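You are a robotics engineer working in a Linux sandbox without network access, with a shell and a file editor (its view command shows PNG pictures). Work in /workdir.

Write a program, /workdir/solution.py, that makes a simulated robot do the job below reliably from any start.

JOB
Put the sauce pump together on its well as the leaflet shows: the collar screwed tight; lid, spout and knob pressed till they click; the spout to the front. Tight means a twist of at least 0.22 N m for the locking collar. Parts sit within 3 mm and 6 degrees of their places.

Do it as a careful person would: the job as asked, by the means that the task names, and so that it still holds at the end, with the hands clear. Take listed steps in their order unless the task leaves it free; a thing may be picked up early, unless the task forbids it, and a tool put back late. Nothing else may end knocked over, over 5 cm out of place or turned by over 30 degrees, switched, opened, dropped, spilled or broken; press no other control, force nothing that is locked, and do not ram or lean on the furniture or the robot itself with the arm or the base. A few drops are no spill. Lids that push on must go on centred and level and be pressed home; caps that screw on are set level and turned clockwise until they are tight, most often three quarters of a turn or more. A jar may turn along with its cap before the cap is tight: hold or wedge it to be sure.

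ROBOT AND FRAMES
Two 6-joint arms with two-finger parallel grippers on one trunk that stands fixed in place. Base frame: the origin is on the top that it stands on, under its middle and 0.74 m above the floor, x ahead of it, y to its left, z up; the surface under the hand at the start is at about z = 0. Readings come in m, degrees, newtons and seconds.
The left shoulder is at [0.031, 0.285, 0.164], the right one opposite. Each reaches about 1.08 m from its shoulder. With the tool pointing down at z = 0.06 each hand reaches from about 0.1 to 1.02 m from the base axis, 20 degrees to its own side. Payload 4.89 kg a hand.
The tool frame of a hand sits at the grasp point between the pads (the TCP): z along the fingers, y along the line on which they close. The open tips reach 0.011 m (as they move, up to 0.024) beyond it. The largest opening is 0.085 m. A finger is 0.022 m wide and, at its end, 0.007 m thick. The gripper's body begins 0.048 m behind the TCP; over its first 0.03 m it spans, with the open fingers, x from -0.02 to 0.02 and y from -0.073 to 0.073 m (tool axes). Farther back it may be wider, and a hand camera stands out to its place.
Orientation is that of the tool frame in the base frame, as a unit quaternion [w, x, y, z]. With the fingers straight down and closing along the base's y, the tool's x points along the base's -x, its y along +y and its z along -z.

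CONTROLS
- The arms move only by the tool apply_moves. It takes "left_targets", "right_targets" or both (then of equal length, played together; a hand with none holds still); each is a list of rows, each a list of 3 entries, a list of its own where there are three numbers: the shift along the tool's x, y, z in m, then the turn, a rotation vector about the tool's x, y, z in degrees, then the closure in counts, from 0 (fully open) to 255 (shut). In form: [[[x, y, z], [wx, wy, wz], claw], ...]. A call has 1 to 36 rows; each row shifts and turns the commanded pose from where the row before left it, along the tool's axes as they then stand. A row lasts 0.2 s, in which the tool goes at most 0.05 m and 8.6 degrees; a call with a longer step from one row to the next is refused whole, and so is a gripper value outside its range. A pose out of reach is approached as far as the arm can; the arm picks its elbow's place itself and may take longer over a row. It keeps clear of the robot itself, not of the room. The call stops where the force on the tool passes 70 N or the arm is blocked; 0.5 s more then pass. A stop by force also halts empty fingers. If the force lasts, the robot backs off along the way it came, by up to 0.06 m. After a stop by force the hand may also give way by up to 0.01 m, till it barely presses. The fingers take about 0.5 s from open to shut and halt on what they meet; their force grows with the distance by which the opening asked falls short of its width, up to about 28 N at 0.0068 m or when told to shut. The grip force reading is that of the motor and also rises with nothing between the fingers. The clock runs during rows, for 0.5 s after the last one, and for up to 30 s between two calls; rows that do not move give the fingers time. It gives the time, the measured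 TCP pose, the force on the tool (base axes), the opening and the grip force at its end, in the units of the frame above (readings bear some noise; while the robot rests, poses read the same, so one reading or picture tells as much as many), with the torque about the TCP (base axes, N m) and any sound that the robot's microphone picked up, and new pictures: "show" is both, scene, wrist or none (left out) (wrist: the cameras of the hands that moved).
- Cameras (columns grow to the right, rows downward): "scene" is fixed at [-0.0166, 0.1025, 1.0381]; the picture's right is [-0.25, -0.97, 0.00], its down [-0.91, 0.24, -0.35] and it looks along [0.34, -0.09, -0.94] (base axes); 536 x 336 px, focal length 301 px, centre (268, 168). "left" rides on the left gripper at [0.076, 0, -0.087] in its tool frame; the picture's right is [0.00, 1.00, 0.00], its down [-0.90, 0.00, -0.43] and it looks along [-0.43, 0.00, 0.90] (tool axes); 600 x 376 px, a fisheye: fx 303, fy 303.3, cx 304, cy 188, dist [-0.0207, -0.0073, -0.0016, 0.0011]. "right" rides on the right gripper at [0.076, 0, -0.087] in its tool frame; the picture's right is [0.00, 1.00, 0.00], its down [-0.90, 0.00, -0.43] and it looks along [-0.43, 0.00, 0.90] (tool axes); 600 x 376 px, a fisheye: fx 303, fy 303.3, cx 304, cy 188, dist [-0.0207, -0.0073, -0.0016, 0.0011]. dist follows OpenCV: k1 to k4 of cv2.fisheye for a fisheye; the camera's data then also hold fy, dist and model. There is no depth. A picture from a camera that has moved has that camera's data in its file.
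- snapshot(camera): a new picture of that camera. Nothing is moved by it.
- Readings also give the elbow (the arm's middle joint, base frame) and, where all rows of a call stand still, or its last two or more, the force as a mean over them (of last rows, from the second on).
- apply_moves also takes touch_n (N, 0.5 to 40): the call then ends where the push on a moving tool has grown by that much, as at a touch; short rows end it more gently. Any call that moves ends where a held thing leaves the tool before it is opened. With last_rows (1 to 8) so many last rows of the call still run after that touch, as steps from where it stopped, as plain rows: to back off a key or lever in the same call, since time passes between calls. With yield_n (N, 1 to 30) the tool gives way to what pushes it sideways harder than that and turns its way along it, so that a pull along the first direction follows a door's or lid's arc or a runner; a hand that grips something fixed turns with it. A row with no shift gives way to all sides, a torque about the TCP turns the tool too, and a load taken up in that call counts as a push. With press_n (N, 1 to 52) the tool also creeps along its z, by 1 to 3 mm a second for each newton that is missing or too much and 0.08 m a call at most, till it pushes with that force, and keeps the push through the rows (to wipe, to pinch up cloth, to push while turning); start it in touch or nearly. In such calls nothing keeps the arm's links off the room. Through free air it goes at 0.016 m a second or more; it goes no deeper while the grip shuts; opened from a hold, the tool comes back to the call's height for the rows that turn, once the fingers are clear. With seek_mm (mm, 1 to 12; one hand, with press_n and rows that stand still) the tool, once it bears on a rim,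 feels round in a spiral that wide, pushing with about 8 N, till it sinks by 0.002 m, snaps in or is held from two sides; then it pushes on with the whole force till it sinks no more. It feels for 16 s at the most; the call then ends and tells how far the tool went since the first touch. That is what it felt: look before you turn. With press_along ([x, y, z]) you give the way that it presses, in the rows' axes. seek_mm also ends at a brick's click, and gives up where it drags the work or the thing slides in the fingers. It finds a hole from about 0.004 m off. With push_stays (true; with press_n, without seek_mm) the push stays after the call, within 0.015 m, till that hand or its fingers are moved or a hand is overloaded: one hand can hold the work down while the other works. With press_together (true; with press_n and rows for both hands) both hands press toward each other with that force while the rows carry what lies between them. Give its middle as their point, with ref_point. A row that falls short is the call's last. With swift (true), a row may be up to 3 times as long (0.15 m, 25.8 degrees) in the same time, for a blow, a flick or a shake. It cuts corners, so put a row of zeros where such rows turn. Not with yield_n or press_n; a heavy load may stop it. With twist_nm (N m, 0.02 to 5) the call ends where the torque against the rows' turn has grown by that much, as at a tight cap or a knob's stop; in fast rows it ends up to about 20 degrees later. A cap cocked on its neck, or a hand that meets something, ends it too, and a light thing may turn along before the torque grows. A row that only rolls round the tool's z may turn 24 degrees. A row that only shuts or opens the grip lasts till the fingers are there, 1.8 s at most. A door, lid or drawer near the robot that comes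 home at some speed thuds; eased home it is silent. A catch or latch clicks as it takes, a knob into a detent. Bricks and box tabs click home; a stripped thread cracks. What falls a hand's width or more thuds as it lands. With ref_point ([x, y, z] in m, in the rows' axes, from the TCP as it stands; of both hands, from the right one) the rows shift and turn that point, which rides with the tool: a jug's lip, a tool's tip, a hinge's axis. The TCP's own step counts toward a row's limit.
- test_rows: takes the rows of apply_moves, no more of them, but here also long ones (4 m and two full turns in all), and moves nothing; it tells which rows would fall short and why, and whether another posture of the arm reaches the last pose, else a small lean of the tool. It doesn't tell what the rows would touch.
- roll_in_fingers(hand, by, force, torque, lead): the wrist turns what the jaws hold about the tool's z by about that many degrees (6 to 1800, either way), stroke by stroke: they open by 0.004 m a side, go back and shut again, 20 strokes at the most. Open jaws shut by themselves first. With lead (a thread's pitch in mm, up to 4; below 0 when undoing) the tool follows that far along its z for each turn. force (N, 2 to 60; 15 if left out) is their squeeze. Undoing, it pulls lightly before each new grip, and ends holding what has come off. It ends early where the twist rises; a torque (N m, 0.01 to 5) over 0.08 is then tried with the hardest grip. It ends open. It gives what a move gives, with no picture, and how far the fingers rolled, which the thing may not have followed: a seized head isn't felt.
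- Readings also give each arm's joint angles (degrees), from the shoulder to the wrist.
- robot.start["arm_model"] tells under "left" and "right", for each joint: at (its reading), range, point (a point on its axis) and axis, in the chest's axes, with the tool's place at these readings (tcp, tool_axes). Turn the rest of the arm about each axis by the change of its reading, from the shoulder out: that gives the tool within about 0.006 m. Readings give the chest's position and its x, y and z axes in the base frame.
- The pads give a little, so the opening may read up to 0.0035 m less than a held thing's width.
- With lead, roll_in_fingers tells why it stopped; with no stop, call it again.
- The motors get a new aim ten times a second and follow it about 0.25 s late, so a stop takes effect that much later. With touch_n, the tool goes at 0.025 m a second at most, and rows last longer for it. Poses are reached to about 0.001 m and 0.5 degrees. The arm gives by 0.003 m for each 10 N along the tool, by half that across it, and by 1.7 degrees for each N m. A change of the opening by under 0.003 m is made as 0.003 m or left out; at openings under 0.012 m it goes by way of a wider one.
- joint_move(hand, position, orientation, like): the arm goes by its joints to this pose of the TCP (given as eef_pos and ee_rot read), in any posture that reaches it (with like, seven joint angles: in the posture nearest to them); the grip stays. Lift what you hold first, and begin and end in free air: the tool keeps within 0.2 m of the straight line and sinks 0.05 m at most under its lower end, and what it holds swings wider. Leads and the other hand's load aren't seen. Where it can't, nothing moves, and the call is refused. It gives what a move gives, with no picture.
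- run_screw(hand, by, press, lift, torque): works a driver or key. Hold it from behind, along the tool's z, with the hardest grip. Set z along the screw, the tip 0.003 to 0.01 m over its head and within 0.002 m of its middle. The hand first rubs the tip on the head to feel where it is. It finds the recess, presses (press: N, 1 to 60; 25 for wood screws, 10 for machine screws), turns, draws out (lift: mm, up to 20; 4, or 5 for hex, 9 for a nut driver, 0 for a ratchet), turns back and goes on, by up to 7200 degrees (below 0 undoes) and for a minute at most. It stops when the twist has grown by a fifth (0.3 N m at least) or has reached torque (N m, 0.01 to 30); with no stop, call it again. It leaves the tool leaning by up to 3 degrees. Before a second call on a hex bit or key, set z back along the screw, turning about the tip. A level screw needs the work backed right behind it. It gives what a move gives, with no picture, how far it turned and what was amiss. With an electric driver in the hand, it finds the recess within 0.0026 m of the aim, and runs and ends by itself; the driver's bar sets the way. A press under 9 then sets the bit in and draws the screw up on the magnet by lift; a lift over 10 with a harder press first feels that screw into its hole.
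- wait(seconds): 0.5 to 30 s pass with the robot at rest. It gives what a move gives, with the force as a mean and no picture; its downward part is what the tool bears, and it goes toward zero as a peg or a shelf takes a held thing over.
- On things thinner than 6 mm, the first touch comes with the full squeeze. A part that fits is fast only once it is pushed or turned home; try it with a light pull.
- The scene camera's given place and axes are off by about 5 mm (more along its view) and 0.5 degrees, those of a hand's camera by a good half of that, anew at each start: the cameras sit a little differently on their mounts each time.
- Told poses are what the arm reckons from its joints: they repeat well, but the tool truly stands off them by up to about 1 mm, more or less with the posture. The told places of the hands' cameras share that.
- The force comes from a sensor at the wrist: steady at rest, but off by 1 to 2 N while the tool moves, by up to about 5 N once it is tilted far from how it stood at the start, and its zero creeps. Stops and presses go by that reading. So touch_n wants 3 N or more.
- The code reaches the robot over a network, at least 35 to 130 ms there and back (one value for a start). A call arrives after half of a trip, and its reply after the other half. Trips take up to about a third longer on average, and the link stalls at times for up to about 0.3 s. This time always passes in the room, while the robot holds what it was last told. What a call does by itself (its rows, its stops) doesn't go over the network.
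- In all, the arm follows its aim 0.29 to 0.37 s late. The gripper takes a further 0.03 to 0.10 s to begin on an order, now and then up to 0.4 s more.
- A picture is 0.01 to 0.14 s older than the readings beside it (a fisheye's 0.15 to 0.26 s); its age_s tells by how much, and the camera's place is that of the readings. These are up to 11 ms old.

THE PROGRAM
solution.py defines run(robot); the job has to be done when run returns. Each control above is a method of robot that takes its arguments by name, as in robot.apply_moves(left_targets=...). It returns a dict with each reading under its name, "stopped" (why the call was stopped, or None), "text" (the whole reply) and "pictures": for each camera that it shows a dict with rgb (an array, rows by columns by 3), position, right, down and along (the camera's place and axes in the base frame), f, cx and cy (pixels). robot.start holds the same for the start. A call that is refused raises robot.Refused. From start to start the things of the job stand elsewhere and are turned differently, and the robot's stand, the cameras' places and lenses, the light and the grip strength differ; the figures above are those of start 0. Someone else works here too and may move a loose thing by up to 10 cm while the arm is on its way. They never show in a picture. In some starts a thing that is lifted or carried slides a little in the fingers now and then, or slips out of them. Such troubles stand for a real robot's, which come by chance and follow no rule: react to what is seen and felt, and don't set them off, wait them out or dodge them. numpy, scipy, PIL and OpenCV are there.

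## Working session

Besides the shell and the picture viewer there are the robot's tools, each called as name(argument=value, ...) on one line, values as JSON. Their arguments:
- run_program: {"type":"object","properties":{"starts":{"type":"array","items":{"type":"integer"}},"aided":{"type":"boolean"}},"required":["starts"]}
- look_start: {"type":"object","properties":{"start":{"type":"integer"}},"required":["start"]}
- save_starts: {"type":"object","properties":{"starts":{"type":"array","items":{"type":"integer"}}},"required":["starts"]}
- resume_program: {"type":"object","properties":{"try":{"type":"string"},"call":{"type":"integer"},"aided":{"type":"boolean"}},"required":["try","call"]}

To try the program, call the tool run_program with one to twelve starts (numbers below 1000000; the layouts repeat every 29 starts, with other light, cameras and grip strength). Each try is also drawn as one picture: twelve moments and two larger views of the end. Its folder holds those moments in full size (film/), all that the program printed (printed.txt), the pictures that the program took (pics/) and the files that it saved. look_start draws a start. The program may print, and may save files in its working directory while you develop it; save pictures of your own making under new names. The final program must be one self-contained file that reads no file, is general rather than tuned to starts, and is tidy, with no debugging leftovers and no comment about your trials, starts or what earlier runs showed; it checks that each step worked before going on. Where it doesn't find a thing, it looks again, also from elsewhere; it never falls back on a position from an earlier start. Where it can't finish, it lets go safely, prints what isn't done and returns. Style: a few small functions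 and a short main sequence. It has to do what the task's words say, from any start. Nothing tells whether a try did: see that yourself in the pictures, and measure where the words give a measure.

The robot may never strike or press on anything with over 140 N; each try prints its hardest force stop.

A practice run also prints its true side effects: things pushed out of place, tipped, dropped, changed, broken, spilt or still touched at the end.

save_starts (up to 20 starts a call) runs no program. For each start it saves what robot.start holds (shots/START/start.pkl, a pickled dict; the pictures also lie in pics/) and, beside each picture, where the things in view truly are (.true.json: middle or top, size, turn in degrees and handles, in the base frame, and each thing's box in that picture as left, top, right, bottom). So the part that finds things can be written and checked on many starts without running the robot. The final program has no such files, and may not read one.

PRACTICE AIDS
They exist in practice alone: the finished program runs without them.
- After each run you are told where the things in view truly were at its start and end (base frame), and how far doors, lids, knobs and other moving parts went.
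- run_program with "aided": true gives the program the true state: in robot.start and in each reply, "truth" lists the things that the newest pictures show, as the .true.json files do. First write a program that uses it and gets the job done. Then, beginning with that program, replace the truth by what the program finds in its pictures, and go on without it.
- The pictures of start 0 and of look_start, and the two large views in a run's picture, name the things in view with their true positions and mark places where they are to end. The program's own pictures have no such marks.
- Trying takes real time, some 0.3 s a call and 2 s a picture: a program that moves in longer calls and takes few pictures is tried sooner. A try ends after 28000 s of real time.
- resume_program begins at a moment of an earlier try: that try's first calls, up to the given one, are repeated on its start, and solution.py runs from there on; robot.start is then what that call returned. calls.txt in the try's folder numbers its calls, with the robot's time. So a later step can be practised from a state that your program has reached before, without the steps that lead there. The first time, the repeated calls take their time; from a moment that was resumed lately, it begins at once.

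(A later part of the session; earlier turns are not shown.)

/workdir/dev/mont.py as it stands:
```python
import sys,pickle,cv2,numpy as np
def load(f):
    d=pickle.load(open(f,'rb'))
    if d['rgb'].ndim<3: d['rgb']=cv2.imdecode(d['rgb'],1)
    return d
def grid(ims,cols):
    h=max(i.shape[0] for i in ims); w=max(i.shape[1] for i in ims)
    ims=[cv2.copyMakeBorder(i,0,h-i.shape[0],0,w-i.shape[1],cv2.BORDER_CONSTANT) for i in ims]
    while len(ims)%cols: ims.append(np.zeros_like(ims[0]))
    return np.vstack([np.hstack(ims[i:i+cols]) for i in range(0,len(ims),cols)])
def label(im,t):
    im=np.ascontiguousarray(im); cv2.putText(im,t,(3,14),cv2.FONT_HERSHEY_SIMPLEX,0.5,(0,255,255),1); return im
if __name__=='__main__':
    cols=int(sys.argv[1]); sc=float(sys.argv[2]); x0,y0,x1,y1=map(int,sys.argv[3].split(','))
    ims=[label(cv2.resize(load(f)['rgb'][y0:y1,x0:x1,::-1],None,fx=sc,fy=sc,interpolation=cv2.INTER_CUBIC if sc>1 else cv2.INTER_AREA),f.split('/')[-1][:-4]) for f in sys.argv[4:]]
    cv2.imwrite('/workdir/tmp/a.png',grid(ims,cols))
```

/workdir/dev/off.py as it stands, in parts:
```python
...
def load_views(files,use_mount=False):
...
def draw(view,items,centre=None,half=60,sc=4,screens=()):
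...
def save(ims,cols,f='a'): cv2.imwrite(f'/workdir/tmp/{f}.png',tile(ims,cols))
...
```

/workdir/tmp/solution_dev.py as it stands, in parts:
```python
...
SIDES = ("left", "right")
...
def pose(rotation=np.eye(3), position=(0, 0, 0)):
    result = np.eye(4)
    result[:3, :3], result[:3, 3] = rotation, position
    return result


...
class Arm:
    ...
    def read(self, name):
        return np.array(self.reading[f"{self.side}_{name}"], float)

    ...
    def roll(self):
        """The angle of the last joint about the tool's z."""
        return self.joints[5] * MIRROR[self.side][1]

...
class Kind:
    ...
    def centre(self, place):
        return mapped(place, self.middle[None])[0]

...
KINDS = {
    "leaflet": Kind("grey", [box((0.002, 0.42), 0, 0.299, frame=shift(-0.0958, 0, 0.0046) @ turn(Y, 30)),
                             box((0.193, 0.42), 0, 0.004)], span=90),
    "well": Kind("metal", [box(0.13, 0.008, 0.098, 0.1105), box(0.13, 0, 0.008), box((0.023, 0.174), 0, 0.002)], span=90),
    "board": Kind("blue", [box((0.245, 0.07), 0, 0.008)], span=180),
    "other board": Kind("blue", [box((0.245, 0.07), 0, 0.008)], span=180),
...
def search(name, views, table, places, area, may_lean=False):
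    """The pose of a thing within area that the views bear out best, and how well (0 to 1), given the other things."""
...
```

```bash
cd /workdir; cat src/75_plan.py; cat dev/rec.py; awk '$1>=878 && $1<=1090' runs/040_start60/log.txt | cut -c1-220
```

```text
# ---------------------------------------------------------------- choosing grips

PAD_HALF = 0.011


def grips(name):
    """Hand poses in a part's frame that pinch it across its axis, the hand leaning by up to a right angle."""
    frames = [shift(offset - 0.009 * np.sin(lean), 0, floor + PAD_HALF * abs(np.sin(lean))) @ turn(Y, np.degrees(lean))
              for lean in np.radians(range(-90, 91, 15)) for floor in STEPS[name].floors for offset in (0, -0.005, 0.005)]
    return (YAWS[:, None] @ np.array(frames) @ DOWN @ shift(z=-tip_reach(KINDS[name].width))).reshape(-1, 4, 4)


def bite(kind, place, tools):
    """How far in from the pads' edges they would touch the part."""
    solid = kind.shape[0]
    axis = np.linspace(-Z, Z, 25) * (solid.half[2] - 0.002) * (solid.kind != "ball")
    local = (mapped(place @ solid.frame, axis) - tools[:, None, :3, 3]) @ tools[:, :3, :3]
    return np.minimum(PAD_HALF - np.abs(local[..., 0]), tip_reach(kind.width) - local[..., 2]).max(-1)


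def room_for(arm, ways, opening, ignore=(), load=None):
    """The least clearance of the hand, or of its load, over several arrays of poses, for each index."""
    spheres = hand_spheres(opening) if load is None else load
    return np.min([arm.clearance(joints_for(arm.side, tools), spheres, ignore) for tools in ways], 0)


def grip_room(arm, name, place, tools, spare):
    """How far the hand, open by spare more than the part's width, could be off at these poses and still grip it."""
    kind = KINDS[name]
    room = bite(kind, place, tools) - 0.002
    for opening in (kind.width + spare, kind.width + 0.005):
        good = room > -0.02
        room[good] = np.minimum(room[good], room_for(arm, [tools[good]], opening))
    return room


def wriggle(arm, name, place, tool, spare):
    """Search round a hand pose that is short of room for one that has more."""
    rng, kind = np.random.default_rng(0), KINDS[name]
    pivot, room = shift(z=tip_reach(kind.width) - 0.004), -1
    for scale in 0.7 ** np.arange(8):
        steps = rng.normal(size=(150, 6)) * (0.003, 0.002, 0.002, 0.08, 0.12, 0.12) * scale
        tools = np.array([tool] + [tool @ pivot @ nudge(step) @ inverse(pivot) for step in steps])
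        askew = np.abs(tools[:, :3, 1] @ place[:3, 2]) * (kind.shape[0].kind != "ball")
        rooms = grip_room(arm, name, place, tools, spare) - 0.05 * np.maximum(askew - 0.1, 0)
        tool, room = tools[rooms.argmax()], rooms.max()
    return room, tool


def grip_options(bench, name):
    """Arms, hand poses and spare openings for gripping a part, the best first."""
    kind, place = KINDS[name], bench.places[name]
    tools = place @ grips(name)
    tools = tools[(tools[:, 2, 2] < 0.01) & (bite(kind, place, tools) > 0.003)]
    leans = np.arccos(-(tools[:, :3, 2] @ np.c_[Z, place[:3, 2]]).clip(-1, 1))
    merits = 300 * np.minimum(bite(kind, place, tools), 0.008) - (leans + leans ** 2) @ (0.7, 0.4)
    for spare in (0.016, 0.008):
        options, rooms = [], [grip_room(arm, name, place, tools, spare) for arm in bench.arms]
        for arm, room in zip(bench.arms, rooms):
            good = room > 0.0003
            ease = room_for(arm, [tools[good], shift(z=0.11) @ tools[good]], kind.width + spare, (name, "table"))
            grades = (merits[good] + 150 * np.minimum(ease, 0.012) + 500 * np.minimum(room[good], 0.0018)
                      - 0.2 * effort(arm, joints_for(arm.side, tools[good])))
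            options += [(grade, arm, tool) for grade, tool in zip(grades[ease > 0], tools[good][ease > 0])]
        yield from ((arm, tool, spare) for _, arm, tool in sorted(options, key=lambda option: -option[0]))
    options = [(*wriggle(arm, name, place, tools[index], spare), arm)
               for arm, room in zip(bench.arms, rooms) for index in np.argsort(-room)[:4]]
    yield from ((arm, tool, spare) for room, tool, arm in sorted(options, key=lambda option: -option[0]) if room > -0.001)


def put_options(arm, name, held, targets):
    """The hand poses, the best first, that bring a held part to one of the targets with room above and behind."""
    tools = targets @ inverse(held)
    ways = [shift(z=height) @ tools for height in (0.006, 0.05, 0.11)] + [tools @ shift(z=-back) for back in (0.04, 0.08)]
    opening = KINDS[name].width + 0.012
    good = room_for(arm, ways, opening, (name,)) > 0.002
    good[good] = room_for(arm, [way[good] for way in ways[:2]], opening, ("table", "well", *STEPS), KINDS[name].wrapped(held, 0.006)) > 0.002
    ease = room_for(arm, [way[good] for way in ways[1:3]], opening, (name,))
    costs = effort(arm, joints_for(arm.side, tools[good])) - 100 * np.minimum(ease, 0.015)
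    return tools[good][np.argsort(costs)]


def plan_grip(bench, name, targets, height):
    """The arm, hand pose and spare opening with which a part can be taken from height above and brought to a target."""
    can_put, blocked = {}, 0
    for arm, tool, spare in grip_options(bench, name):
        held = inverse(tool) @ bench.places[name]
        key = (arm.side, *np.round(held[:3, 2], 1), *np.round(held[:3, 3] * 100))
        if key not in can_put:
            can_put[key] = len(put_options(arm, name, held, targets)) > 0
        if can_put[key] and blocked < 12:
            if arm.way_to(shift(z=height) @ tool, [tool]) is not None:
                return arm, tool, spare
            blocked += 1
    return None


def free_places(bench, name):
    """Poses in which a part may be set down on the table, well away from all else."""
    cells = TABLE_CELLS[(np.abs(TABLE_CELLS - (0.3, 0, 0)) < (0.17, 0.58, 1)).all(-1)]
    things = MAST + [part for other, parts in bench.obstacles.items() if other not in (name, "table") for part in parts]
    gaps = np.min([distance_to(part, cells) for part in things]
                  + [length((cells - SHOULDER * MIRROR[side][:3])[:, :2]) - 0.16 for side in SIDES], 0)
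    spots = []
    for _ in range(4):
        if gaps.max() > KINDS[name].size / 2 + 0.02:
            spots.append(shift(*cells[gaps.argmax(), :2]))
            gaps[length(cells - cells[gaps.argmax()]) < 0.12] = 0
    return (np.reshape(spots, (-1, 1, 4, 4)) @ YAWS[::2]).reshape(-1, 4, 4)


import pickle, time
np.set_printoptions(precision=4, suppress=True, linewidth=160)
REC = {"n": 0, "tag": "survey", "truth": None, "t0": time.time(), "calls": 0}
_log = open("log.txt", "w")
def note(*a):
    print(f"{time.time() - REC['t0']:5.0f}", *a, file=_log, flush=True)
def brief(T):
    return "None" if T is None else f"{(T[:3, 3] * 1000).round(1)} t{tilt_of(T):.1f} y{yaw_of(T):.0f}"
def true_of(name):
    for o in REC["truth"] or []:
        if o["name"].split()[-1].replace("head", "spout") == name:
            return f"TRUE {(np.array(o['centre']) * 1000).round()} t{o['tilt']} y{o['yaw']} foot {o['foot_top_z'][0]}"
    return ""
_call = Arm.call
def call(self, control, **k):
    r = _call(self, control, **k)
    if r.get("truth"): REC["truth"] = r["truth"]
    REC["calls"] += 1
    if control != "snapshot":
        extra = [l for l in r['text'].split('\n') if not l.split(":")[0].strip().startswith(("left", "right", "time", "chest", "head pan")) and l.strip()]
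        note(f"  #{REC['calls']}", self.side[0], {a[:5]: (len(b) if a.endswith("targets") else np.round(b, 2).tolist()) for a, b in k.items()}, 'c', self.claw, 'tcp', (self.tool[:3, 3] * 1000).round(1), 'F', self.read('force').round(1),
             'Tz', self.read('torque').round(2)[2], 'o', round(self.opening * 1000, 1), 'q6', self.joints[5], '|', ' / '.join(extra)[:250])
    return r
Arm.call = call
_view = Bench.view
def view(self, arm, picture=None):
    REC["truth"] = None if picture is None else arm.reading.get("truth")
    v = _view(self, arm, picture)
    REC["n"] += 1
    d = dict(v.picture)
    d.update(hand=arm.side, truth=REC["truth"], tag=REC["tag"], mount=arm.mount, offset=arm.offset, places=dict(self.places), table=self.table, fitted=list(self.fitted), calls=REC["calls"],
             holds={a.side: (a.part, a.held) for a in self.arms}, state={k: x for k, x in arm.reading.items() if k.startswith(SIDES) and k not in SIDES or k == "time"})
    d["rgb"] = cv2.imencode(".png", d["rgb"])[1]
    v.name = f"v{REC['n']:03d}_{REC['tag']}"; v.truth = REC["truth"]
    pickle.dump(d, open(v.name + ".pkl", "wb")); note("  view", v.name, arm.side)
    return v
Bench.view = view
def wrap(fname, after=None, tag=None):
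    inner = globals()[fname]
    def outer(*a, **k):
        old = REC["tag"]
        if tag: REC["tag"] = tag(*a); note(">", fname, REC["tag"])
        try:
            r = inner(*a, **k)
        except Trouble as t:
            if not getattr(t, "told", 0): t.told = 1; note("TROUBLE", fname, t); print(f"T#{REC['calls']}", t)
            raise
        finally:
            REC["tag"] = old
        if after: after(r, *a, **k)
        return r
    globals()[fname] = outer
def save_state(bench, label):
    pickle.dump(dict(places=bench.places, obstacles=bench.obstacles, table=bench.table, fitted=bench.fitted, calls=REC["calls"], arms=[(a.mount, a.offset, a.claw, a.part, a.held, a.joints) for a in bench.arms]), open(f"state_{label}.pkl", "wb"))
    import resource; note("STATE", label, "call", REC["calls"], "MB", resource.getrusage(0).ru_maxrss // 1024)
def centre_text(name, T): return "None" if T is None else f"{(KINDS[name].centre(T) * 1000).round(1)} t{tilt_of(T):.1f} y{yaw_of(T):.0f}"
wrap("find_all", lambda r, b, v: note("found", len(v), {k: round(float(x), 2) for k, x in r.items()}))
wrap("search", lambda r, name, views, *a, **k: REC["tag"] != "survey" and note("search", name, len(views), round(float(r[1]), 2), centre_text(name, r[0]), true_of(name)))
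wrap("best_fit", lambda r, shape, g, views, *a, **k: REC["tag"] != "survey" and note("best_fit", len(views), brief(g[0]), "->", brief(r[0]), round(r[1], 2), [true_of(n) for n in KINDS if KINDS[n].shape is shape]))
wrap("survey", lambda r, b, robot: (save_state(b, "survey"), note([(a.mount[:3, 3], a.offset[:3, 3]) for a in b.arms], brief(b.places["well"]))))
wrap("plan_grip", lambda r, b, name, *a: note("plan", name, r and (r[0].side, "hand tilt", round(180 - tilt_of(r[1])), "held", brief(inverse(r[1]) @ b.places[name]), r[2])))
wrap("still_there", lambda r, b, name, *a: note("still_there", r, true_of(name)))
wrap("locate", tag=lambda b, name: "see_" + name)
wrap("measure_held", tag=lambda b, arm, *a: "held_" + arm.part)
wrap("inspect", tag=lambda b, name: "on_" + name)
wrap("lower", lambda r, arm, tool: note("lower", r, round((arm.tool[2, 3] - tool[2, 3]) * 1000, 1)))
wrap("fit_part", lambda r, b, name: save_state(b, name), tag=lambda b, name: name)
wrap("move_aside", tag=lambda b, name: "aside_" + name)
wrap("screw_collar", lambda r, b: save_state(b, "screwed"), tag=lambda b: "screw")
wrap("press_with_tips", lambda r, b: print("tips"), tag=lambda b: "tips")
wrap("true_up", tag=lambda b: "true")
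wrap("aim_spout", tag=lambda b: "aim")
wrap("free_hands")
_clr = Arm.clearance
def clearance(self, *a, **k):
    if time.time() - REC["t0"] > REC.get("limit", 2700): note("WATCHDOG"); raise RuntimeError("watchdog")
    return _clr(self, *a, **k)
Arm.clearance = clearance
wrap("drag_inward", tag=lambda b, name: "drag_" + name)
wrap("check_ball", tag=lambda b: "peek_ball")
  878 search spring 2 0.63 [144.5  43.1  25.6] t0.0 y-1 TRUE [145.  43.  25.] t0 y-172.0 foot 0.0
  878 plan spring ('left', 'hand tilt', 0, 'held', '[ 0.   0.  56.3] t180.0 y165', 0.016)
  882   #193 l {'left_': 9} c 0 tcp [144.9  42.8 112.3] F [-0.5  0.6  0.1] Tz -0.01 o 85.0 q6 41.9 | 
  883   view v062_spring left
  883 still_there True TRUE [145.  43.  25.] t0 y-172.0 foot 0.0
  885   #195 l {'left_': 3} c 141 tcp [144.9  42.8 112.3] F [-0.3  0.9  0.1] Tz -0.01 o 38.3 q6 41.9 | 
  887   #196 l {'left_': 3} c 141 tcp [145.1  42.8 111.4] F [-0.7 -0.1  0. ] Tz -0.01 o 38.3 q6 41.1 | 
  890   #197 l {'left_': 13, 'touch': 6} c 141 tcp [143.9  43.5  56.3] F [0.1 0.8 0.5] Tz 0.0 o 38.3 q6 41.8 | 
  893   #198 l {'left_': 3} c 255 tcp [143.9  43.5  56.4] F [-0.2  0.6  0.6] Tz -0.01 o 22.9 q6 41.8 | 
  896   #199 l {'left_': 8} c 255 tcp [143.4  43.6 111.6] F [-0.1  0.6 -0.5] Tz 0.0 o 22.9 q6 41.8 | 
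  900   #200 l {'left_': 10} c 255 tcp [308.1   0.2 206.2] F [-0.5  0.7 -0.3] Tz -0.02 o 22.9 q6 43.1 | 
  900 > measure_held held_spring
  901   view v063_held_spring left
  905   #202 r {'right': 3} c 0 tcp [382.5   0.1 240.2] F [-1.8  0.5  0. ] Tz 0.11 o 85.0 q6 -159.3 | 
  906   view v064_held_spring right
  906 best_fit 2 [307.9  -0.  149.9] t0.3 y15 -> [304.1   0.7 139.9] t1.4 y15 0.49 ['TRUE [309.   0. 175.] t0 y-156.0 foot 0.15']
  906 best_fit 2 [307.9  -0.  149.9] t0.3 y15 -> [320.2   1.  150.3] t21.5 y16 0.51 ['TRUE [309.   0. 175.] t0 y-156.0 foot 0.15']
  909   #204 l {'left_': 3} c 255 tcp [310.7  -1.2 215.2] F [-0.7  0.6  0.1] Tz -0.01 o 22.9 q6 43.8 | 
  909 > measure_held held_spring
  911   view v065_held_spring left
  914   #206 r {'right': 3} c 0 tcp [383.5  -0.  239.1] F [-1.8 -0.2 -0.2] Tz 0.04 o 85.0 q6 -159.5 | 
  915   view v066_held_spring right
  916 best_fit 2 [308.7  -0.1 148.8] t0.3 y15 -> [309.    0.2 148.3] t0.2 y15 0.32 ['TRUE [313.  -1. 184.] t2 y-156.0 foot 0.159']
  916 best_fit 2 [308.7  -0.1 148.8] t0.3 y15 -> [328.2  -0.1 152.6] t23.1 y16 0.5 ['TRUE [313.  -1. 184.] t2 y-156.0 foot 0.159']
  922   #208 r {'right': 11} c 0 tcp [ 601.2 -136.8  401.3] F [-0.4  0.8 -0.5] Tz 0.01 o 85.0 q6 -159.5 | 
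  926   #209 l {'left_': 9} c 255 tcp [316.3   2.4 214.2] F [ 0.1 -0.5 -0.7] Tz 0.0 o 22.9 q6 46.6 | 
  926 > measure_held held_spring
  927   view v067_held_spring left
  934   #211 r {'right': 13} c 0 tcp [359.8 -51.4 240.2] F [ 0.  -1.2  0.2] Tz -0.03 o 85.0 q6 -130.6 | 
  936   view v068_held_spring right
  936 best_fit 2 [307.8   1.  149.6] t0.2 y30 -> [308.3   0.8 150.3] t0.2 y30 0.3 ['TRUE [306.   0. 185.] t22 y-139.0 foot 0.156']
  936 best_fit 2 [307.8   1.  149.6] t0.2 y30 -> [328.2   5.6 155.3] t24.7 y31 0.35 ['TRUE [306.   0. 185.] t22 y-139.0 foot 0.156']
  945   #213 r {'right': 16} c 0 tcp [ 392.9 -191.7  366.6] F [-0.3 -0.1  1. ] Tz 0.0 o 85.0 q6 -130.3 | 
  947   #214 l {'left_': 3} c 255 tcp [316.3   1.2 213.2] F [ 0.4  0.1 -0.9] Tz 0.03 o 22.9 q6 46.9 | 
  949   #215 l {'left_': 3} c 255 tcp [316.3   2.5 213.3] F [ 0.1  0.1 -1.1] Tz 0.03 o 22.9 q6 46.6 | 
  953   #216 l {'left_': 13, 'touch': 6} c 255 tcp [316.9   2.2 188.8] F [ 0.5 -0.6 -0.4] Tz -0.02 o 22.9 q6 46.6 | stopped in row 9 (left hand): the force on the tool changed by as much as was asked; the commanded pose 
  955   #217 l {'left_': 7, 'touch': 6} c 255 tcp [317.    2.2 188.6] F [ 0.6  0.  -0.8] Tz 0.04 o 22.9 q6 46.6 | stopped in row 3 (left hand): the force on the tool changed by as much as was asked; the commanded pose no
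 1004   #218 l {'left_': 4, 'press': [-0.37, 0.0, 0.93], 'seek_': 4} c 255 tcp [324.2   5.8 179.3] F [-0.6 -0.4  0.1] Tz 0.03 o 22.3 q6 46.2 | the left tool went since the first touch: [0.007, 0.0034, -0.0091] / stopped 
 1007   #219 l {'left_': 5, 'touch': 6} c 255 tcp [324.3   5.8 179.4] F [ 0.4 -0.2 -0.3] Tz 0.02 o 22.3 q6 46.3 | stopped in row 3 (left hand): the force on the tool changed by as much as was asked; the commanded pose no
 1007 lower False 8.0
 1011   #220 l {'left_': 5} c 255 tcp [324.1   6.  213.2] F [-0.5 -0.1 -2. ] Tz 0.02 o 22.3 q6 46.2 | 
 1014   #221 l {'left_': 3} c 255 tcp [316.4   2.  213.1] F [ 0.   0.2 -1.4] Tz 0.03 o 22.3 q6 46.7 | 
 1014 > measure_held held_spring
 1015   view v069_held_spring left
 1023   #223 r {'right': 15} c 0 tcp [361.3 -52.1 239.4] F [-1.  -2.3  0.8] Tz -0.19 o 85.0 q6 -130.5 | 
 1025   view v070_held_spring right
 1025 best_fit 2 [308.5   0.4 149.2] t0.2 y30 -> [311.1   1.4 149.3] t0.2 y30 0.31 ['TRUE [307.  -1. 185.] t20 y-133.0 foot 0.157']
 1025 best_fit 2 [308.5   0.4 149.2] t0.2 y30 -> [328.2   6.8 155.4] t24.9 y32 0.38 ['TRUE [307.  -1. 185.] t20 y-133.0 foot 0.157']
 1033   #225 r {'right': 15} c 0 tcp [ 393.1 -193.2  366.2] F [ 0.4 -0.1  0.6] Tz 0.01 o 85.0 q6 -130.8 | 
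 1039   #226 l {'left_': 10} c 255 tcp [320.    6.4 207.7] F [-0.9 -1.3 -1.8] Tz -0.01 o 22.3 q6 40.8 | 
 1039 > measure_held held_spring
 1040   view v071_held_spring left
 1048   #228 r {'right': 20} c 0 tcp [288.5 -33.9 221.5] F [ 1.1 -2.5  0.3] Tz 0.23 o 85.0 q6 -22.0 | 
 1050   view v072_held_spring right
 1050 best_fit 2 [308.7   0.1 150.1] t0.4 y45 -> [309.4   0.8 151.3] t0.5 y45 0.3 ['TRUE [302.  -4. 187.] t45 y-112.0 foot 0.158']
 1050 best_fit 2 [308.7   0.1 150.1] t0.4 y45 -> [307.2  -1.2 150.8] t3.1 y44 0.3 ['TRUE [302.  -4. 187.] t45 y-112.0 foot 0.158']
 1053   #230 l {'left_': 3} c 255 tcp [319.1   5.2 205.5] F [-0.3 -1.4 -2.4] Tz -0.05 o 22.3 q6 41.2 | 
 1055   #231 l {'left_': 3} c 255 tcp [319.1   5.3 205.4] F [-0.3 -1.1 -2. ] Tz -0.03 o 22.3 q6 40.8 | 
 1059   #232 l {'left_': 13, 'touch': 6} c 255 tcp [318.8   5.9 181.2] F [-0.1 -1.5 -2.1] Tz -0.07 o 22.3 q6 40.7 | stopped in row 9 (left hand): the force on the tool changed by as much as was asked; the commanded pose 
 1062   #233 l {'left_': 7, 'touch': 6} c 255 tcp [318.9   5.9 180.7] F [-0.8 -0.8 -2. ] Tz 0.03 o 22.3 q6 40.7 | stopped in row 2 (left hand): the force on the tool changed by as much as was asked; the commanded pose no
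 1075   #234 l {'left_': 4, 'press': [-0.73, 0.03, 0.68], 'seek_': 4} c 255 tcp [316.5   3.8 165.3] F [-0.5 -0.8 -2.2] Tz 0.01 o 22.3 q6 34.5 | the left tool went since the first touch: [-0.0029, -0.0024, -0.0146] / stop
 1078   #235 l {'left_': 3, 'touch': 6} c 255 tcp [316.4   3.6 165.2] F [-0.6 -1.4 -1.5] Tz -0.02 o 22.3 q6 34.5 | stopped in row 2 (left hand): the force on the tool changed by as much as was asked; the commanded pose n
 1078 lower True 1.3
 1080   #236 l {'left_': 3} c 153 tcp [316.4   3.6 165.2] F [-0.5 -1.  -2.6] Tz 0.01 o 34.5 q6 34.5 | 
 1084   #237 l {'left_': 8} c 153 tcp [373.5  35.8 210.6] F [-0.7 -1.4 -3.3] Tz -0.04 o 34.5 q6 29.6 | 
 1086   #238 l {'left_': 3} c 0 tcp [373.5  35.8 210.6] F [-1.1 -1.4 -3.5] Tz -0.01 o 85.0 q6 29.6 | 
 1086 STATE spring call 238 MB 423
 1086 > fit_part plunger
 1086 > locate see_plunger
```

```bash
cd /workdir; cat dev/off.py; cat dev/t44.py; ls dev
```

```text
# offline helpers: exec the sources, load recorded views
import sys,glob,pickle,time,json
sys.path.insert(0,'/workdir/dev')
from mont import load,label
from mont import grid as tile
for _f in sorted(glob.glob('/workdir/src/[0-9]*.py')): exec(compile(open(_f).read(),_f,'exec'))
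np.set_printoptions(precision=4, suppress=True, linewidth=170)
def load_views(files,use_mount=False):
    reading,ob={}, {}
    L,R=(Arm(None,s,reading,ob) for s in SIDES); L.other,R.other=R,L
    A={'left':L,'right':R}; out=[]
    for f in files:
        d=load(f); reading.update(d['state'])
        if use_mount: A[d['hand']].mount=d['mount']; A[d['hand']].offset=d.get('offset',np.eye(4))
        v=View(A[d['hand']],d); v.name=f.split('/')[-1][:-4]; v.state=d['state']; v.d=d; v.tool=A[d['hand']].tool; out.append(v)
    return out
def draw(view,items,centre=None,half=60,sc=4,screens=()):
    im=view.picture['rgb'][:,:,::-1]
    if centre is None: x0,y0,sc=0,0,sc; crop=im
    else:
        c=view.project(np.array(centre)[None])[0]; x0,y0=int(c[0]-half),int(c[1]-half)
        crop=cv2.getRectSubPix(np.ascontiguousarray(im),(2*half,2*half),(x0+half-.5,y0+half-.5))
    out=cv2.resize(crop,None,fx=sc,fy=sc,interpolation=cv2.INTER_CUBIC)
    for shape,T in items:
        for p in Edges(shape,T,view,screens).spots:
            q=(p-(x0,y0)+.5)*sc-.5
            if sc>1.5: cv2.circle(out,(int(q[0]*16),int(q[1]*16)),14,(0,255,0),-1,cv2.LINE_AA,4)
            elif 0<=q[1]<out.shape[0]-1 and 0<=q[0]<out.shape[1]-1: out[int(q[1]+.5),int(q[0]+.5)]=(0,255,0)
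    return label(out,view.name)
def save(ims,cols,f='a'): cv2.imwrite(f'/workdir/tmp/{f}.png',tile(ims,cols))
def start_truth(s):
    T={}
    for k in (s%29,s%29+29):
        for f in glob.glob(f'/workdir/shots/{k}/pics/*.true.json'):
            for o in json.load(open(f))['things']: T[o['name'].split()[-1]]=o
    return T
def run_truth(d):
    """name -> truth of the first picture that lists it"""
    T=dict(start_truth(int(d.split('start')[1]))); T.pop('board',0); B=[]
    for f in sorted(glob.glob(d+'/v*.pkl'))[::-1]:
        for o in load(f).get('truth') or []:
            n=o['name'].split()[-1]
            if n=='board': n='rack' if o['size'][2]>0.0225 or o['centre'][2]>0.0115 else 'board'
            T[n]=o
    T['spout']=T.pop('head'); return T
SURVEYS=sorted(glob.glob('/workdir/runs/02[12]_*')+glob.glob('/workdir/runs/007*'),key=lambda d:int(d.split('start')[1]))
SHAPES={n:k.shape for n,k in KINDS.items()}
def true_middle(T,name):
    if name in BOARDS: return None
    return np.array(T[name]['centre']) if name in T else None
exec(open('/workdir/dev/off.py').read())
from fake import Fake
def bench_from(run,label):
    st=pickle.load(open(f'/workdir/runs/{run}/state_{label}.pkl','rb')); s=int(run.split('start')[1])%29
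    r=Fake(s,globals()); b=Bench(r)
    b.places.update(st['places']); b.obstacles.update(st['obstacles']); b.table=st['table']; b.fitted[:]=st['fitted']
    for a,x in zip(b.arms,st['arms']): r.T[a.side]=posture(a.side,np.array(x[5]))[0][0]
    b.arms[0].reading.update(r.rep()); return b,r
if __name__=='__main__':
    b,r=bench_from(sys.argv[1],sys.argv[2])
    for a in b.arms:
        print(a.side,a.joints)
        J=np.array([[s,0,60,60,90,0] for s in range(-130,61,5)],float)
        c,rad=a.spheres(J); known=[p for n,ps in b.obstacles.items() for p in ps]
        print(dict(zip(J[:,0].astype(int).tolist(),(1000*gap_to(known,c[:,4:INNER_SPHERES],rad[4:INNER_SPHERES])).round().astype(int).tolist())))
    a=b.arms[1]
    import cProfile,pstats
    goal=a.joints.copy(); goal[0]=float(sys.argv[3])
    cProfile.run('t=time.time(); print(a.route(a.joints,goal,a.other.joints,tries=30) is None, time.time()-t)','/tmp/prof'); pstats.Stats('/tmp/prof').sort_stats('cumtime').print_stats(12)
__pycache__
all15.sh
build.py
collect1.py
collect2.py
collect3.py
collect4.py
dims.py
e1.py
e10.py
e11.py
e2.py
e3.py
e4.py
e5.py
e6.py
e7.py
e8.py
e9.py
exp_lib.py
fake.py
lib0.py
lint.py
mont.py
off.py
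rec.py
res.py
sum.py
t1.py
t10.py
t11.py
t12.py
t13.py
t14.py
t15.py
t16.py
t17.py
t18.py
t19.py
t2.py
t20.py
t21.py
t22.py
t23.py
t24.py
t25.py
t26.py
t27.py
t28.py
t29.py
t3.py
t30.py
t31.py
t32.py
t33.py
t4.py
t40.py
t41.py
t42.py
t43.py
t44.py
t45.py
t46.py
t47.py
t48.py
t49.py
t5.py
t50.py
t51.py
t6.py
t7.py
t8.py
t9.py
tr.py
```

```bash
cd /workdir; cat > dev/t52.py <<'E'
exec(open('/workdir/dev/off.py').read())
run=sys.argv[1]; fs=[glob.glob(f'/workdir/runs/{run}/v{int(n):03d}_*')[0] for n in sys.argv[2:]]
V=load_views(fs,True); ims=[]
for v in V:
    side=[s for s in SIDES if v.d['holds'][s][0]][0]; name,held=v.d['holds'][side]
    st=v.state; T=pose(Rotation.from_quat(np.roll(st[side+'_ee_rot'],-1)).as_matrix(),st[side+'_eef_pos'])@held
    c=KINDS[name].centre(T)
    ims+= [draw(v,[],c,90,3),draw(v,[(KINDS[name].shape,T)],c,90,3)]
save(ims,2)
E
python3 dev/t52.py 040_start60 63 64
```

```text
(no output)
```

View /workdir/tmp/a.png

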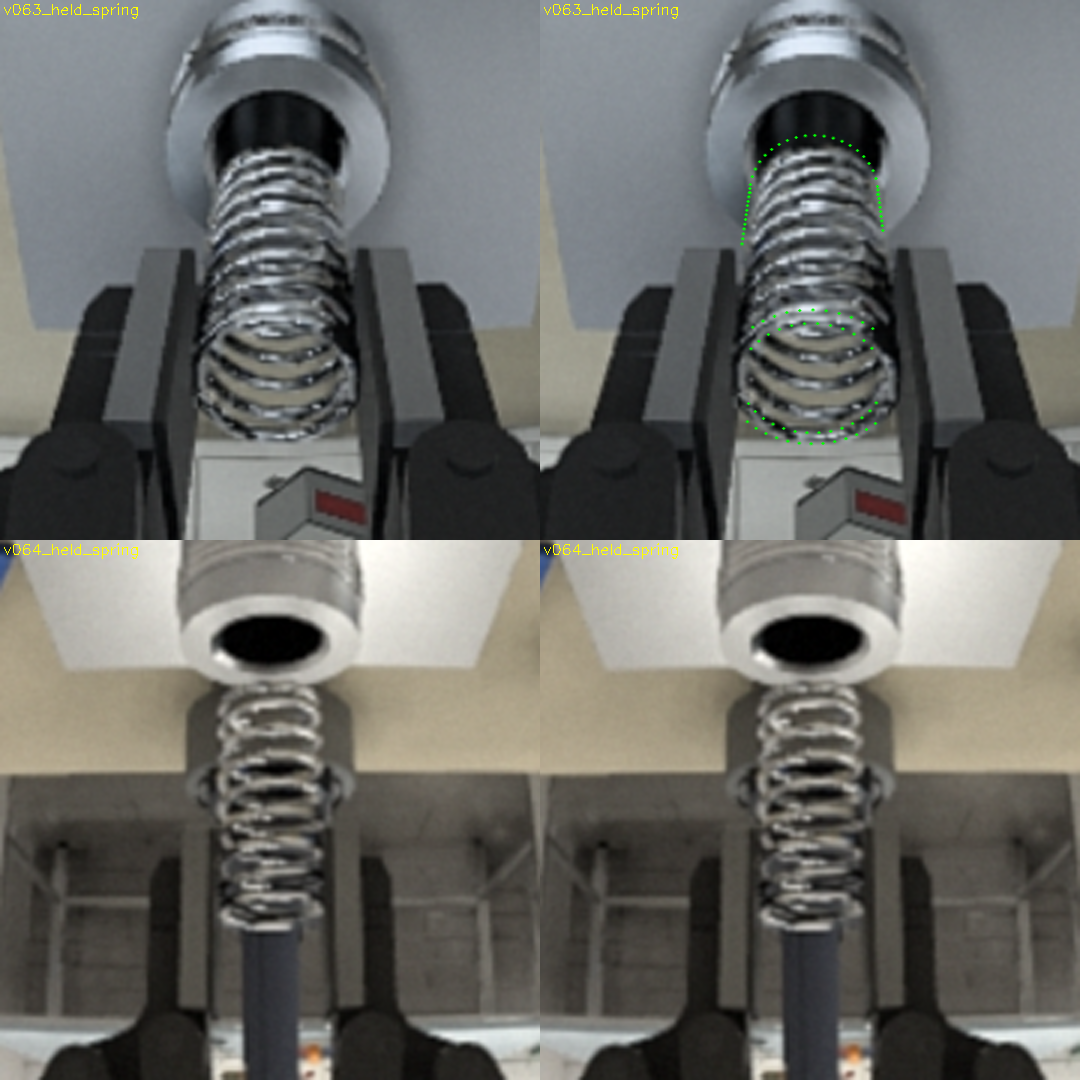

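```bash
cd /workdir; ls runs | tail -70 | tr '\n' ' '; cat > dev/t53.py <<'E'
import re,glob,sys
import numpy as np
rows=[]
for f in sorted(glob.glob('/workdir/runs/0[2-9]*/log.txt')):
    L=open(f).read().split('\n'); name=None; k=0
    for i,l in enumerate(L):
        m=re.search(r'> measure_held held_(\w+)',l)
        if m: name=m[1]; k=0; continue
        if re.search(r'> (inspect|locate|fit_part)',l): name=None
        m=re.search(r'best_fit (\d) \[(.*?)\] t(\S+) y\S+ -> \[(.*?)\] t(\S+) y\S+ (\S+) \[\'TRUE \[(.*?)\] t(\S+) y\S+ foot (\S+)\'',l)
        if m and name:
            g,r,T=(np.array(m[j].split(),float) for j in (2,4,7))
            rows.append((f.split('/')[-2],name,k,g,float(m[3]),r,float(m[5]),float(m[6]),T,float(m[8]),1000*float(m[9]),l.split()[0])); k+=1
print(len(rows))
for name in 'lid barrel ball spring plunger collar ring spout knob'.split():
    R=[r for r in rows if r[1]==name and r[2]==0]
    print(name,len(R))
    for r in R:
        if r[4]>8: continue
        true_dev=max(abs(r[10]-r[3][2])/2.5,abs(r[9]-r[4])/4, (np.linalg.norm(r[8][:2]-r[3][:2])/3 if name!='spout' else 0))
        fit_err=max(abs(r[10]-r[5][2])/2.5,abs(r[9]-r[6])/4,(np.linalg.norm(r[8][:2]-r[5][:2])/3 if name!='spout' else 0))
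        if true_dev>1 or fit_err>1: print('   ',r[0],r[11],'DEV' if true_dev>1 else '   ','ERR' if fit_err>1 else '   ',r[3],r[4],'->',r[5],r[6],r[7],'true',r[8],r[9],r[10])
E
python3 dev/t53.py; grep -h -A1 "lower" runs/0[34]*/log.txt | grep -B1 "on_plunger" | grep lower | awk '{print $3,$4}' | tr '\n' ';'
```

```text
021_start4 021_start5 021_start6 021_start7 021_start8 021_start9 022_start14 022_start16 022_start19 022_start20 022_start21 022_start23 022_start25 022_start26 022_start27 023_start20 024_start23 025_start16 025_start20 025_start27 026_start0 027_start0 027_start1 027_start4 028_start0 029_start0 030_start0 031_start0 032_start1 032_start10 032_start11 032_start12 032_start13 032_start2 032_start3 032_start5 032_start6 032_start7 032_start8 032_start9 033_start9 034_start13 035_start10 035_start14 035_start15 035_start16 035_start17 035_start18 035_start2 035_start20 035_start4 036_start2 037_start61 037_start63 037_start72 037_start74 037_start77 037_start79 037_start80 037_start81 038_start74 039_start74 040_start103 040_start60 040_start82 040_start83 040_start84 040_start85 040_start86 040_start87 584
lid 35
    037_start72 506 DEV     [309.   50.  111.2] 0.3 -> [309.2  48.9 108.7] 1.0 0.53 true [309.  49. 126.] 1.0 108.0
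barrel 34
ball 42
    027_start4 244     ERR [439.5 399.5  37.1] 0.3 -> [439.2 400.4  37.4] 9.4 0.39 true [439. 399.  46.] 2.0 37.0
    027_start4 253 DEV     [440.8 399.3  40.1] 0.2 -> [440.7 398.3  40.4] 9.9 0.45 true [440. 400.  49.] 10.0 39.0
    027_start4 269     ERR [440.1 400.6  40.2] 0.2 -> [440.3 399.4  39.8] 9.7 0.42 true [440. 401.  48.] 2.0 40.0
    027_start4 575 DEV     [308.6 -49.3 147.8] 0.1 -> [308.2 -48.9 148.5] 9.7 0.49 true [309. -50. 157.] 10.0 147.0
    027_start4 583 DEV     [308.7 -49.8 147.9] 0.1 -> [307.9 -49.2 147.7] 9.8 0.55 true [308. -50. 156.] 13.0 146.0
    027_start4 590 DEV ERR [308.4 -49.2 148.7] 0.2 -> [307.4 -48.5 148.7] 9.9 0.57 true [308. -49. 157.] 20.0 146.0
    032_start13 732 DEV ERR [307.5 -49.4 149.5] 0.1 -> [306.8 -49.1 150.3] 0.1 0.52 true [308. -49. 159.] 95.0 150.0
    032_start7 622 DEV ERR [440.1 559.6  40.4] 0.2 -> [441.5 560.3  35.8] 0.2 0.35 true [444. 561.  48.] 6.0 39.0
    032_start7 903 DEV ERR [308.4 250.6 148.8] 0.2 -> [307.4 250.7 149.8] 0.2 0.5 true [309. 250. 159.] 5.0 150.0
    035_start10 732 DEV ERR [257.6 100.1 148.7] 0.3 -> [259.1  99.3 146.2] 0.2 0.45 true [258. 100. 157.] 31.0 145.0
    036_start2 312 DEV ERR [440.3 439.7  38.4] 0.1 -> [440.7 438.7  37.1] 0.2 0.4 true [440. 438.  45.] 146.0 33.0
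    037_start74 765     ERR [ 260.  -200.2  149.4] 0.2 -> [ 260.5 -201.8  147.3] 0.3 0.37 true [ 260. -200.  159.] 1.0 151.0
    040_start60 554 DEV ERR [440.9 439.5  39.2] 0.1 -> [440.8 439.4  40. ] 0.1 0.36 true [441. 439.  49.] 163.0 38.0
    040_start60 841 DEV ERR [3.095e+02 2.000e-01 1.507e+02] 0.3 -> [310.9   2.3 149.1] 0.2 0.42 true [309.   0. 160.] 162.0 149.0
spring 42
    027_start1 487 DEV ERR [309.8 150.2 148.6] 0.2 -> [308.5 151.2 146.5] 3.4 0.43 true [308. 151. 173.] 179.0 148.0
    027_start4 654     ERR [309.  -49.5 148.6] 0.4 -> [306.6 -52.7 148.4] 8.9 0.43 true [308. -51. 175.] 0.0 150.0
    027_start4 669 DEV ERR [308.5 -49.5 148.3] 0.2 -> [313.5 -41.1 146. ] 12.6 0.45 true [308. -51. 175.] 9.0 148.0
    027_start4 678 DEV     [309.  -49.8 148.3] 0.4 -> [305.2 -55.6 153.5] 7.4 0.42 true [306. -54. 179.] 4.0 153.0
    032_start1 1000 DEV ERR [307.2 148.6 150. ] 0.3 -> [308.  148.7 141.7] 0.8 0.36 true [308. 148. 172.] 1.0 147.0
    032_start1 1013 DEV ERR [308.6 150.3 149.7] 0.5 -> [308.  150.2 149.7] 0.6 0.33 true [309. 149. 181.] 1.0 155.0
    032_start11 1008 DEV ERR [259.3  50.4 149.4] 0.2 -> [260.   51.8 148.4] 0.7 0.48 true [259.  51. 174.] 180.0 149.0
    035_start18 600 DEV     [308.9  50.4 149.2] 0.3 -> [309.   49.8 150.5] 0.2 0.37 true [309.  49. 177.] 0.0 152.0
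    037_start80 910     ERR [307.6  50.4 149.6] 0.5 -> [307.   50.4 144.2] 0.3 0.35 true [307.  51. 175.] 1.0 150.0
    040_start60 906     ERR [307.9  -0.  149.9] 0.3 -> [304.1   0.7 139.9] 1.4 0.49 true [309.   0. 175.] 0.0 150.0
    040_start60 916 DEV ERR [ 3.087e+02 -1.000e-01  1.488e+02] 0.3 -> [3.090e+02 2.000e-01 1.483e+02] 0.2 0.32 true [313.  -1. 184.] 2.0 159.0
    040_start60 936 DEV ERR [307.8   1.  149.6] 0.2 -> [308.3   0.8 150.3] 0.2 0.3 true [306.   0. 185.] 22.0 156.0
    040_start60 1025 DEV ERR [308.5   0.4 149.2] 0.2 -> [311.1   1.4 149.3] 0.2 0.31 true [307.  -1. 185.] 20.0 157.0
    040_start60 1050 DEV ERR [3.087e+02 1.000e-01 1.501e+02] 0.4 -> [309.4   0.8 151.3] 0.5 0.3 true [302.  -4. 187.] 45.0 158.0
    040_start84 643 DEV ERR [308.5 150.8 150.1] 0.2 -> [308.2 150.9 149.1] 0.4 0.36 true [308. 151. 175.] 179.0 150.0
plunger 33
    032_start6 864 DEV ERR [308.  149.8 149.9] 0.2 -> [307.7 150.9 151.2] 0.2 0.32 true [308. 151. 210.] 0.0 157.0
    040_start82 756     ERR [257.6 150.9 149.2] 0.2 -> [259.  151.7 148.4] 0.2 0.38 true [258. 151. 204.] 0.0 151.0
collar 31
    037_start72 1203     ERR [308.8  50.4 217.8] 0.1 -> [308.6  51.6 220.2] 1.2 0.59 true [308.  51. 231.] 2.0 217.0
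    040_start82 905 DEV ERR [257.4 150.1 217.7] 0.2 -> [259.  150.3 217.9] 1.4 0.63 true [258. 150. 229.] 2.0 215.0
ring 32
    035_start15 1129 DEV ERR [306.8  51.3 218.7] 0.3 -> [305.6  52.3 220.7] 0.4 0.54 true [306.  51. 225.] 5.0 216.0
    037_start79 1649 DEV ERR [3.085e+02 2.000e-01 2.176e+02] 0.3 -> [ 3.089e+02 -1.000e-01  2.138e+02] 0.3 0.25 true [311.  -1. 232.] 31.0 218.0
    037_start79 1670 DEV ERR [ 3.086e+02 -1.000e-01  2.179e+02] 0.4 -> [309.1  -0.5 215.8] 0.1 0.43 true [308.   0. 224.] 9.0 214.0
spout 33
    032_start7 1732 DEV ERR [308.  250.  217.3] 0.2 -> [308.4 251.1 218.2] 0.6 0.43 true [272. 272. 239.] 8.0 215.0
    037_start74 1836 DEV ERR [ 260.2 -199.8  217.8] 1.1 -> [ 261.7 -201.   218. ] 0.9 0.24 true [ 227. -222.  247.] 10.0 216.0
    040_start85 1551     ERR [308.5 148.3 217.9] 0.1 -> [307.9 147.  212.6] 0.3 0.32 true [273. 126. 238.] 2.0 216.0
knob 46
    030_start0 873     ERR [400.5 320.2  40.7] 0.1 -> [398.9 319.5  41.4] 6.3 0.54 true [401. 320.  56.] 2.0 42.0
    030_start0 942     ERR [ 3.067e+02 -2.000e-01  2.442e+02] 0.1 -> [ 3.061e+02 -2.000e-01  2.419e+02] 1.5 0.65 true [307.   0. 259.] 0.0 245.0
    030_start0 1035 DEV ERR [308.8   0.6 244.3] 0.0 -> [308.1   0.8 244.7] 1.7 0.67 true [310.   0. 262.] 2.0 248.0
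    030_start0 1101 DEV ERR [3.081e+02 2.000e-01 2.452e+02] 0.1 -> [ 3.082e+02 -2.000e-01  2.449e+02] 0.9 0.66 true [310.  -1. 262.] 2.0 248.0
    030_start0 1212 DEV     [399.9 320.4  40.3] 0.1 -> [402.3 319.3  43.1] 4.0 0.63 true [401. 320.  57.] 2.0 43.0
    030_start0 1443 DEV ERR [3.085e+02 3.000e-01 2.449e+02] 0.2 -> [306.3  -0.6 245.7] 11.1 0.52 true [309.   1. 260.] 8.0 243.0
    031_start0 681 DEV ERR [399.7 320.1  40.1] 0.1 -> [398.  319.3  39.4] 0.5 0.4 true [400. 320.  55.] 16.0 35.0
    035_start18 1384 DEV ERR [307.6  50.1 244.5] 0.2 -> [307.1  49.8 246.3] 0.4 0.55 true [307.  50. 260.] 7.0 244.0
```

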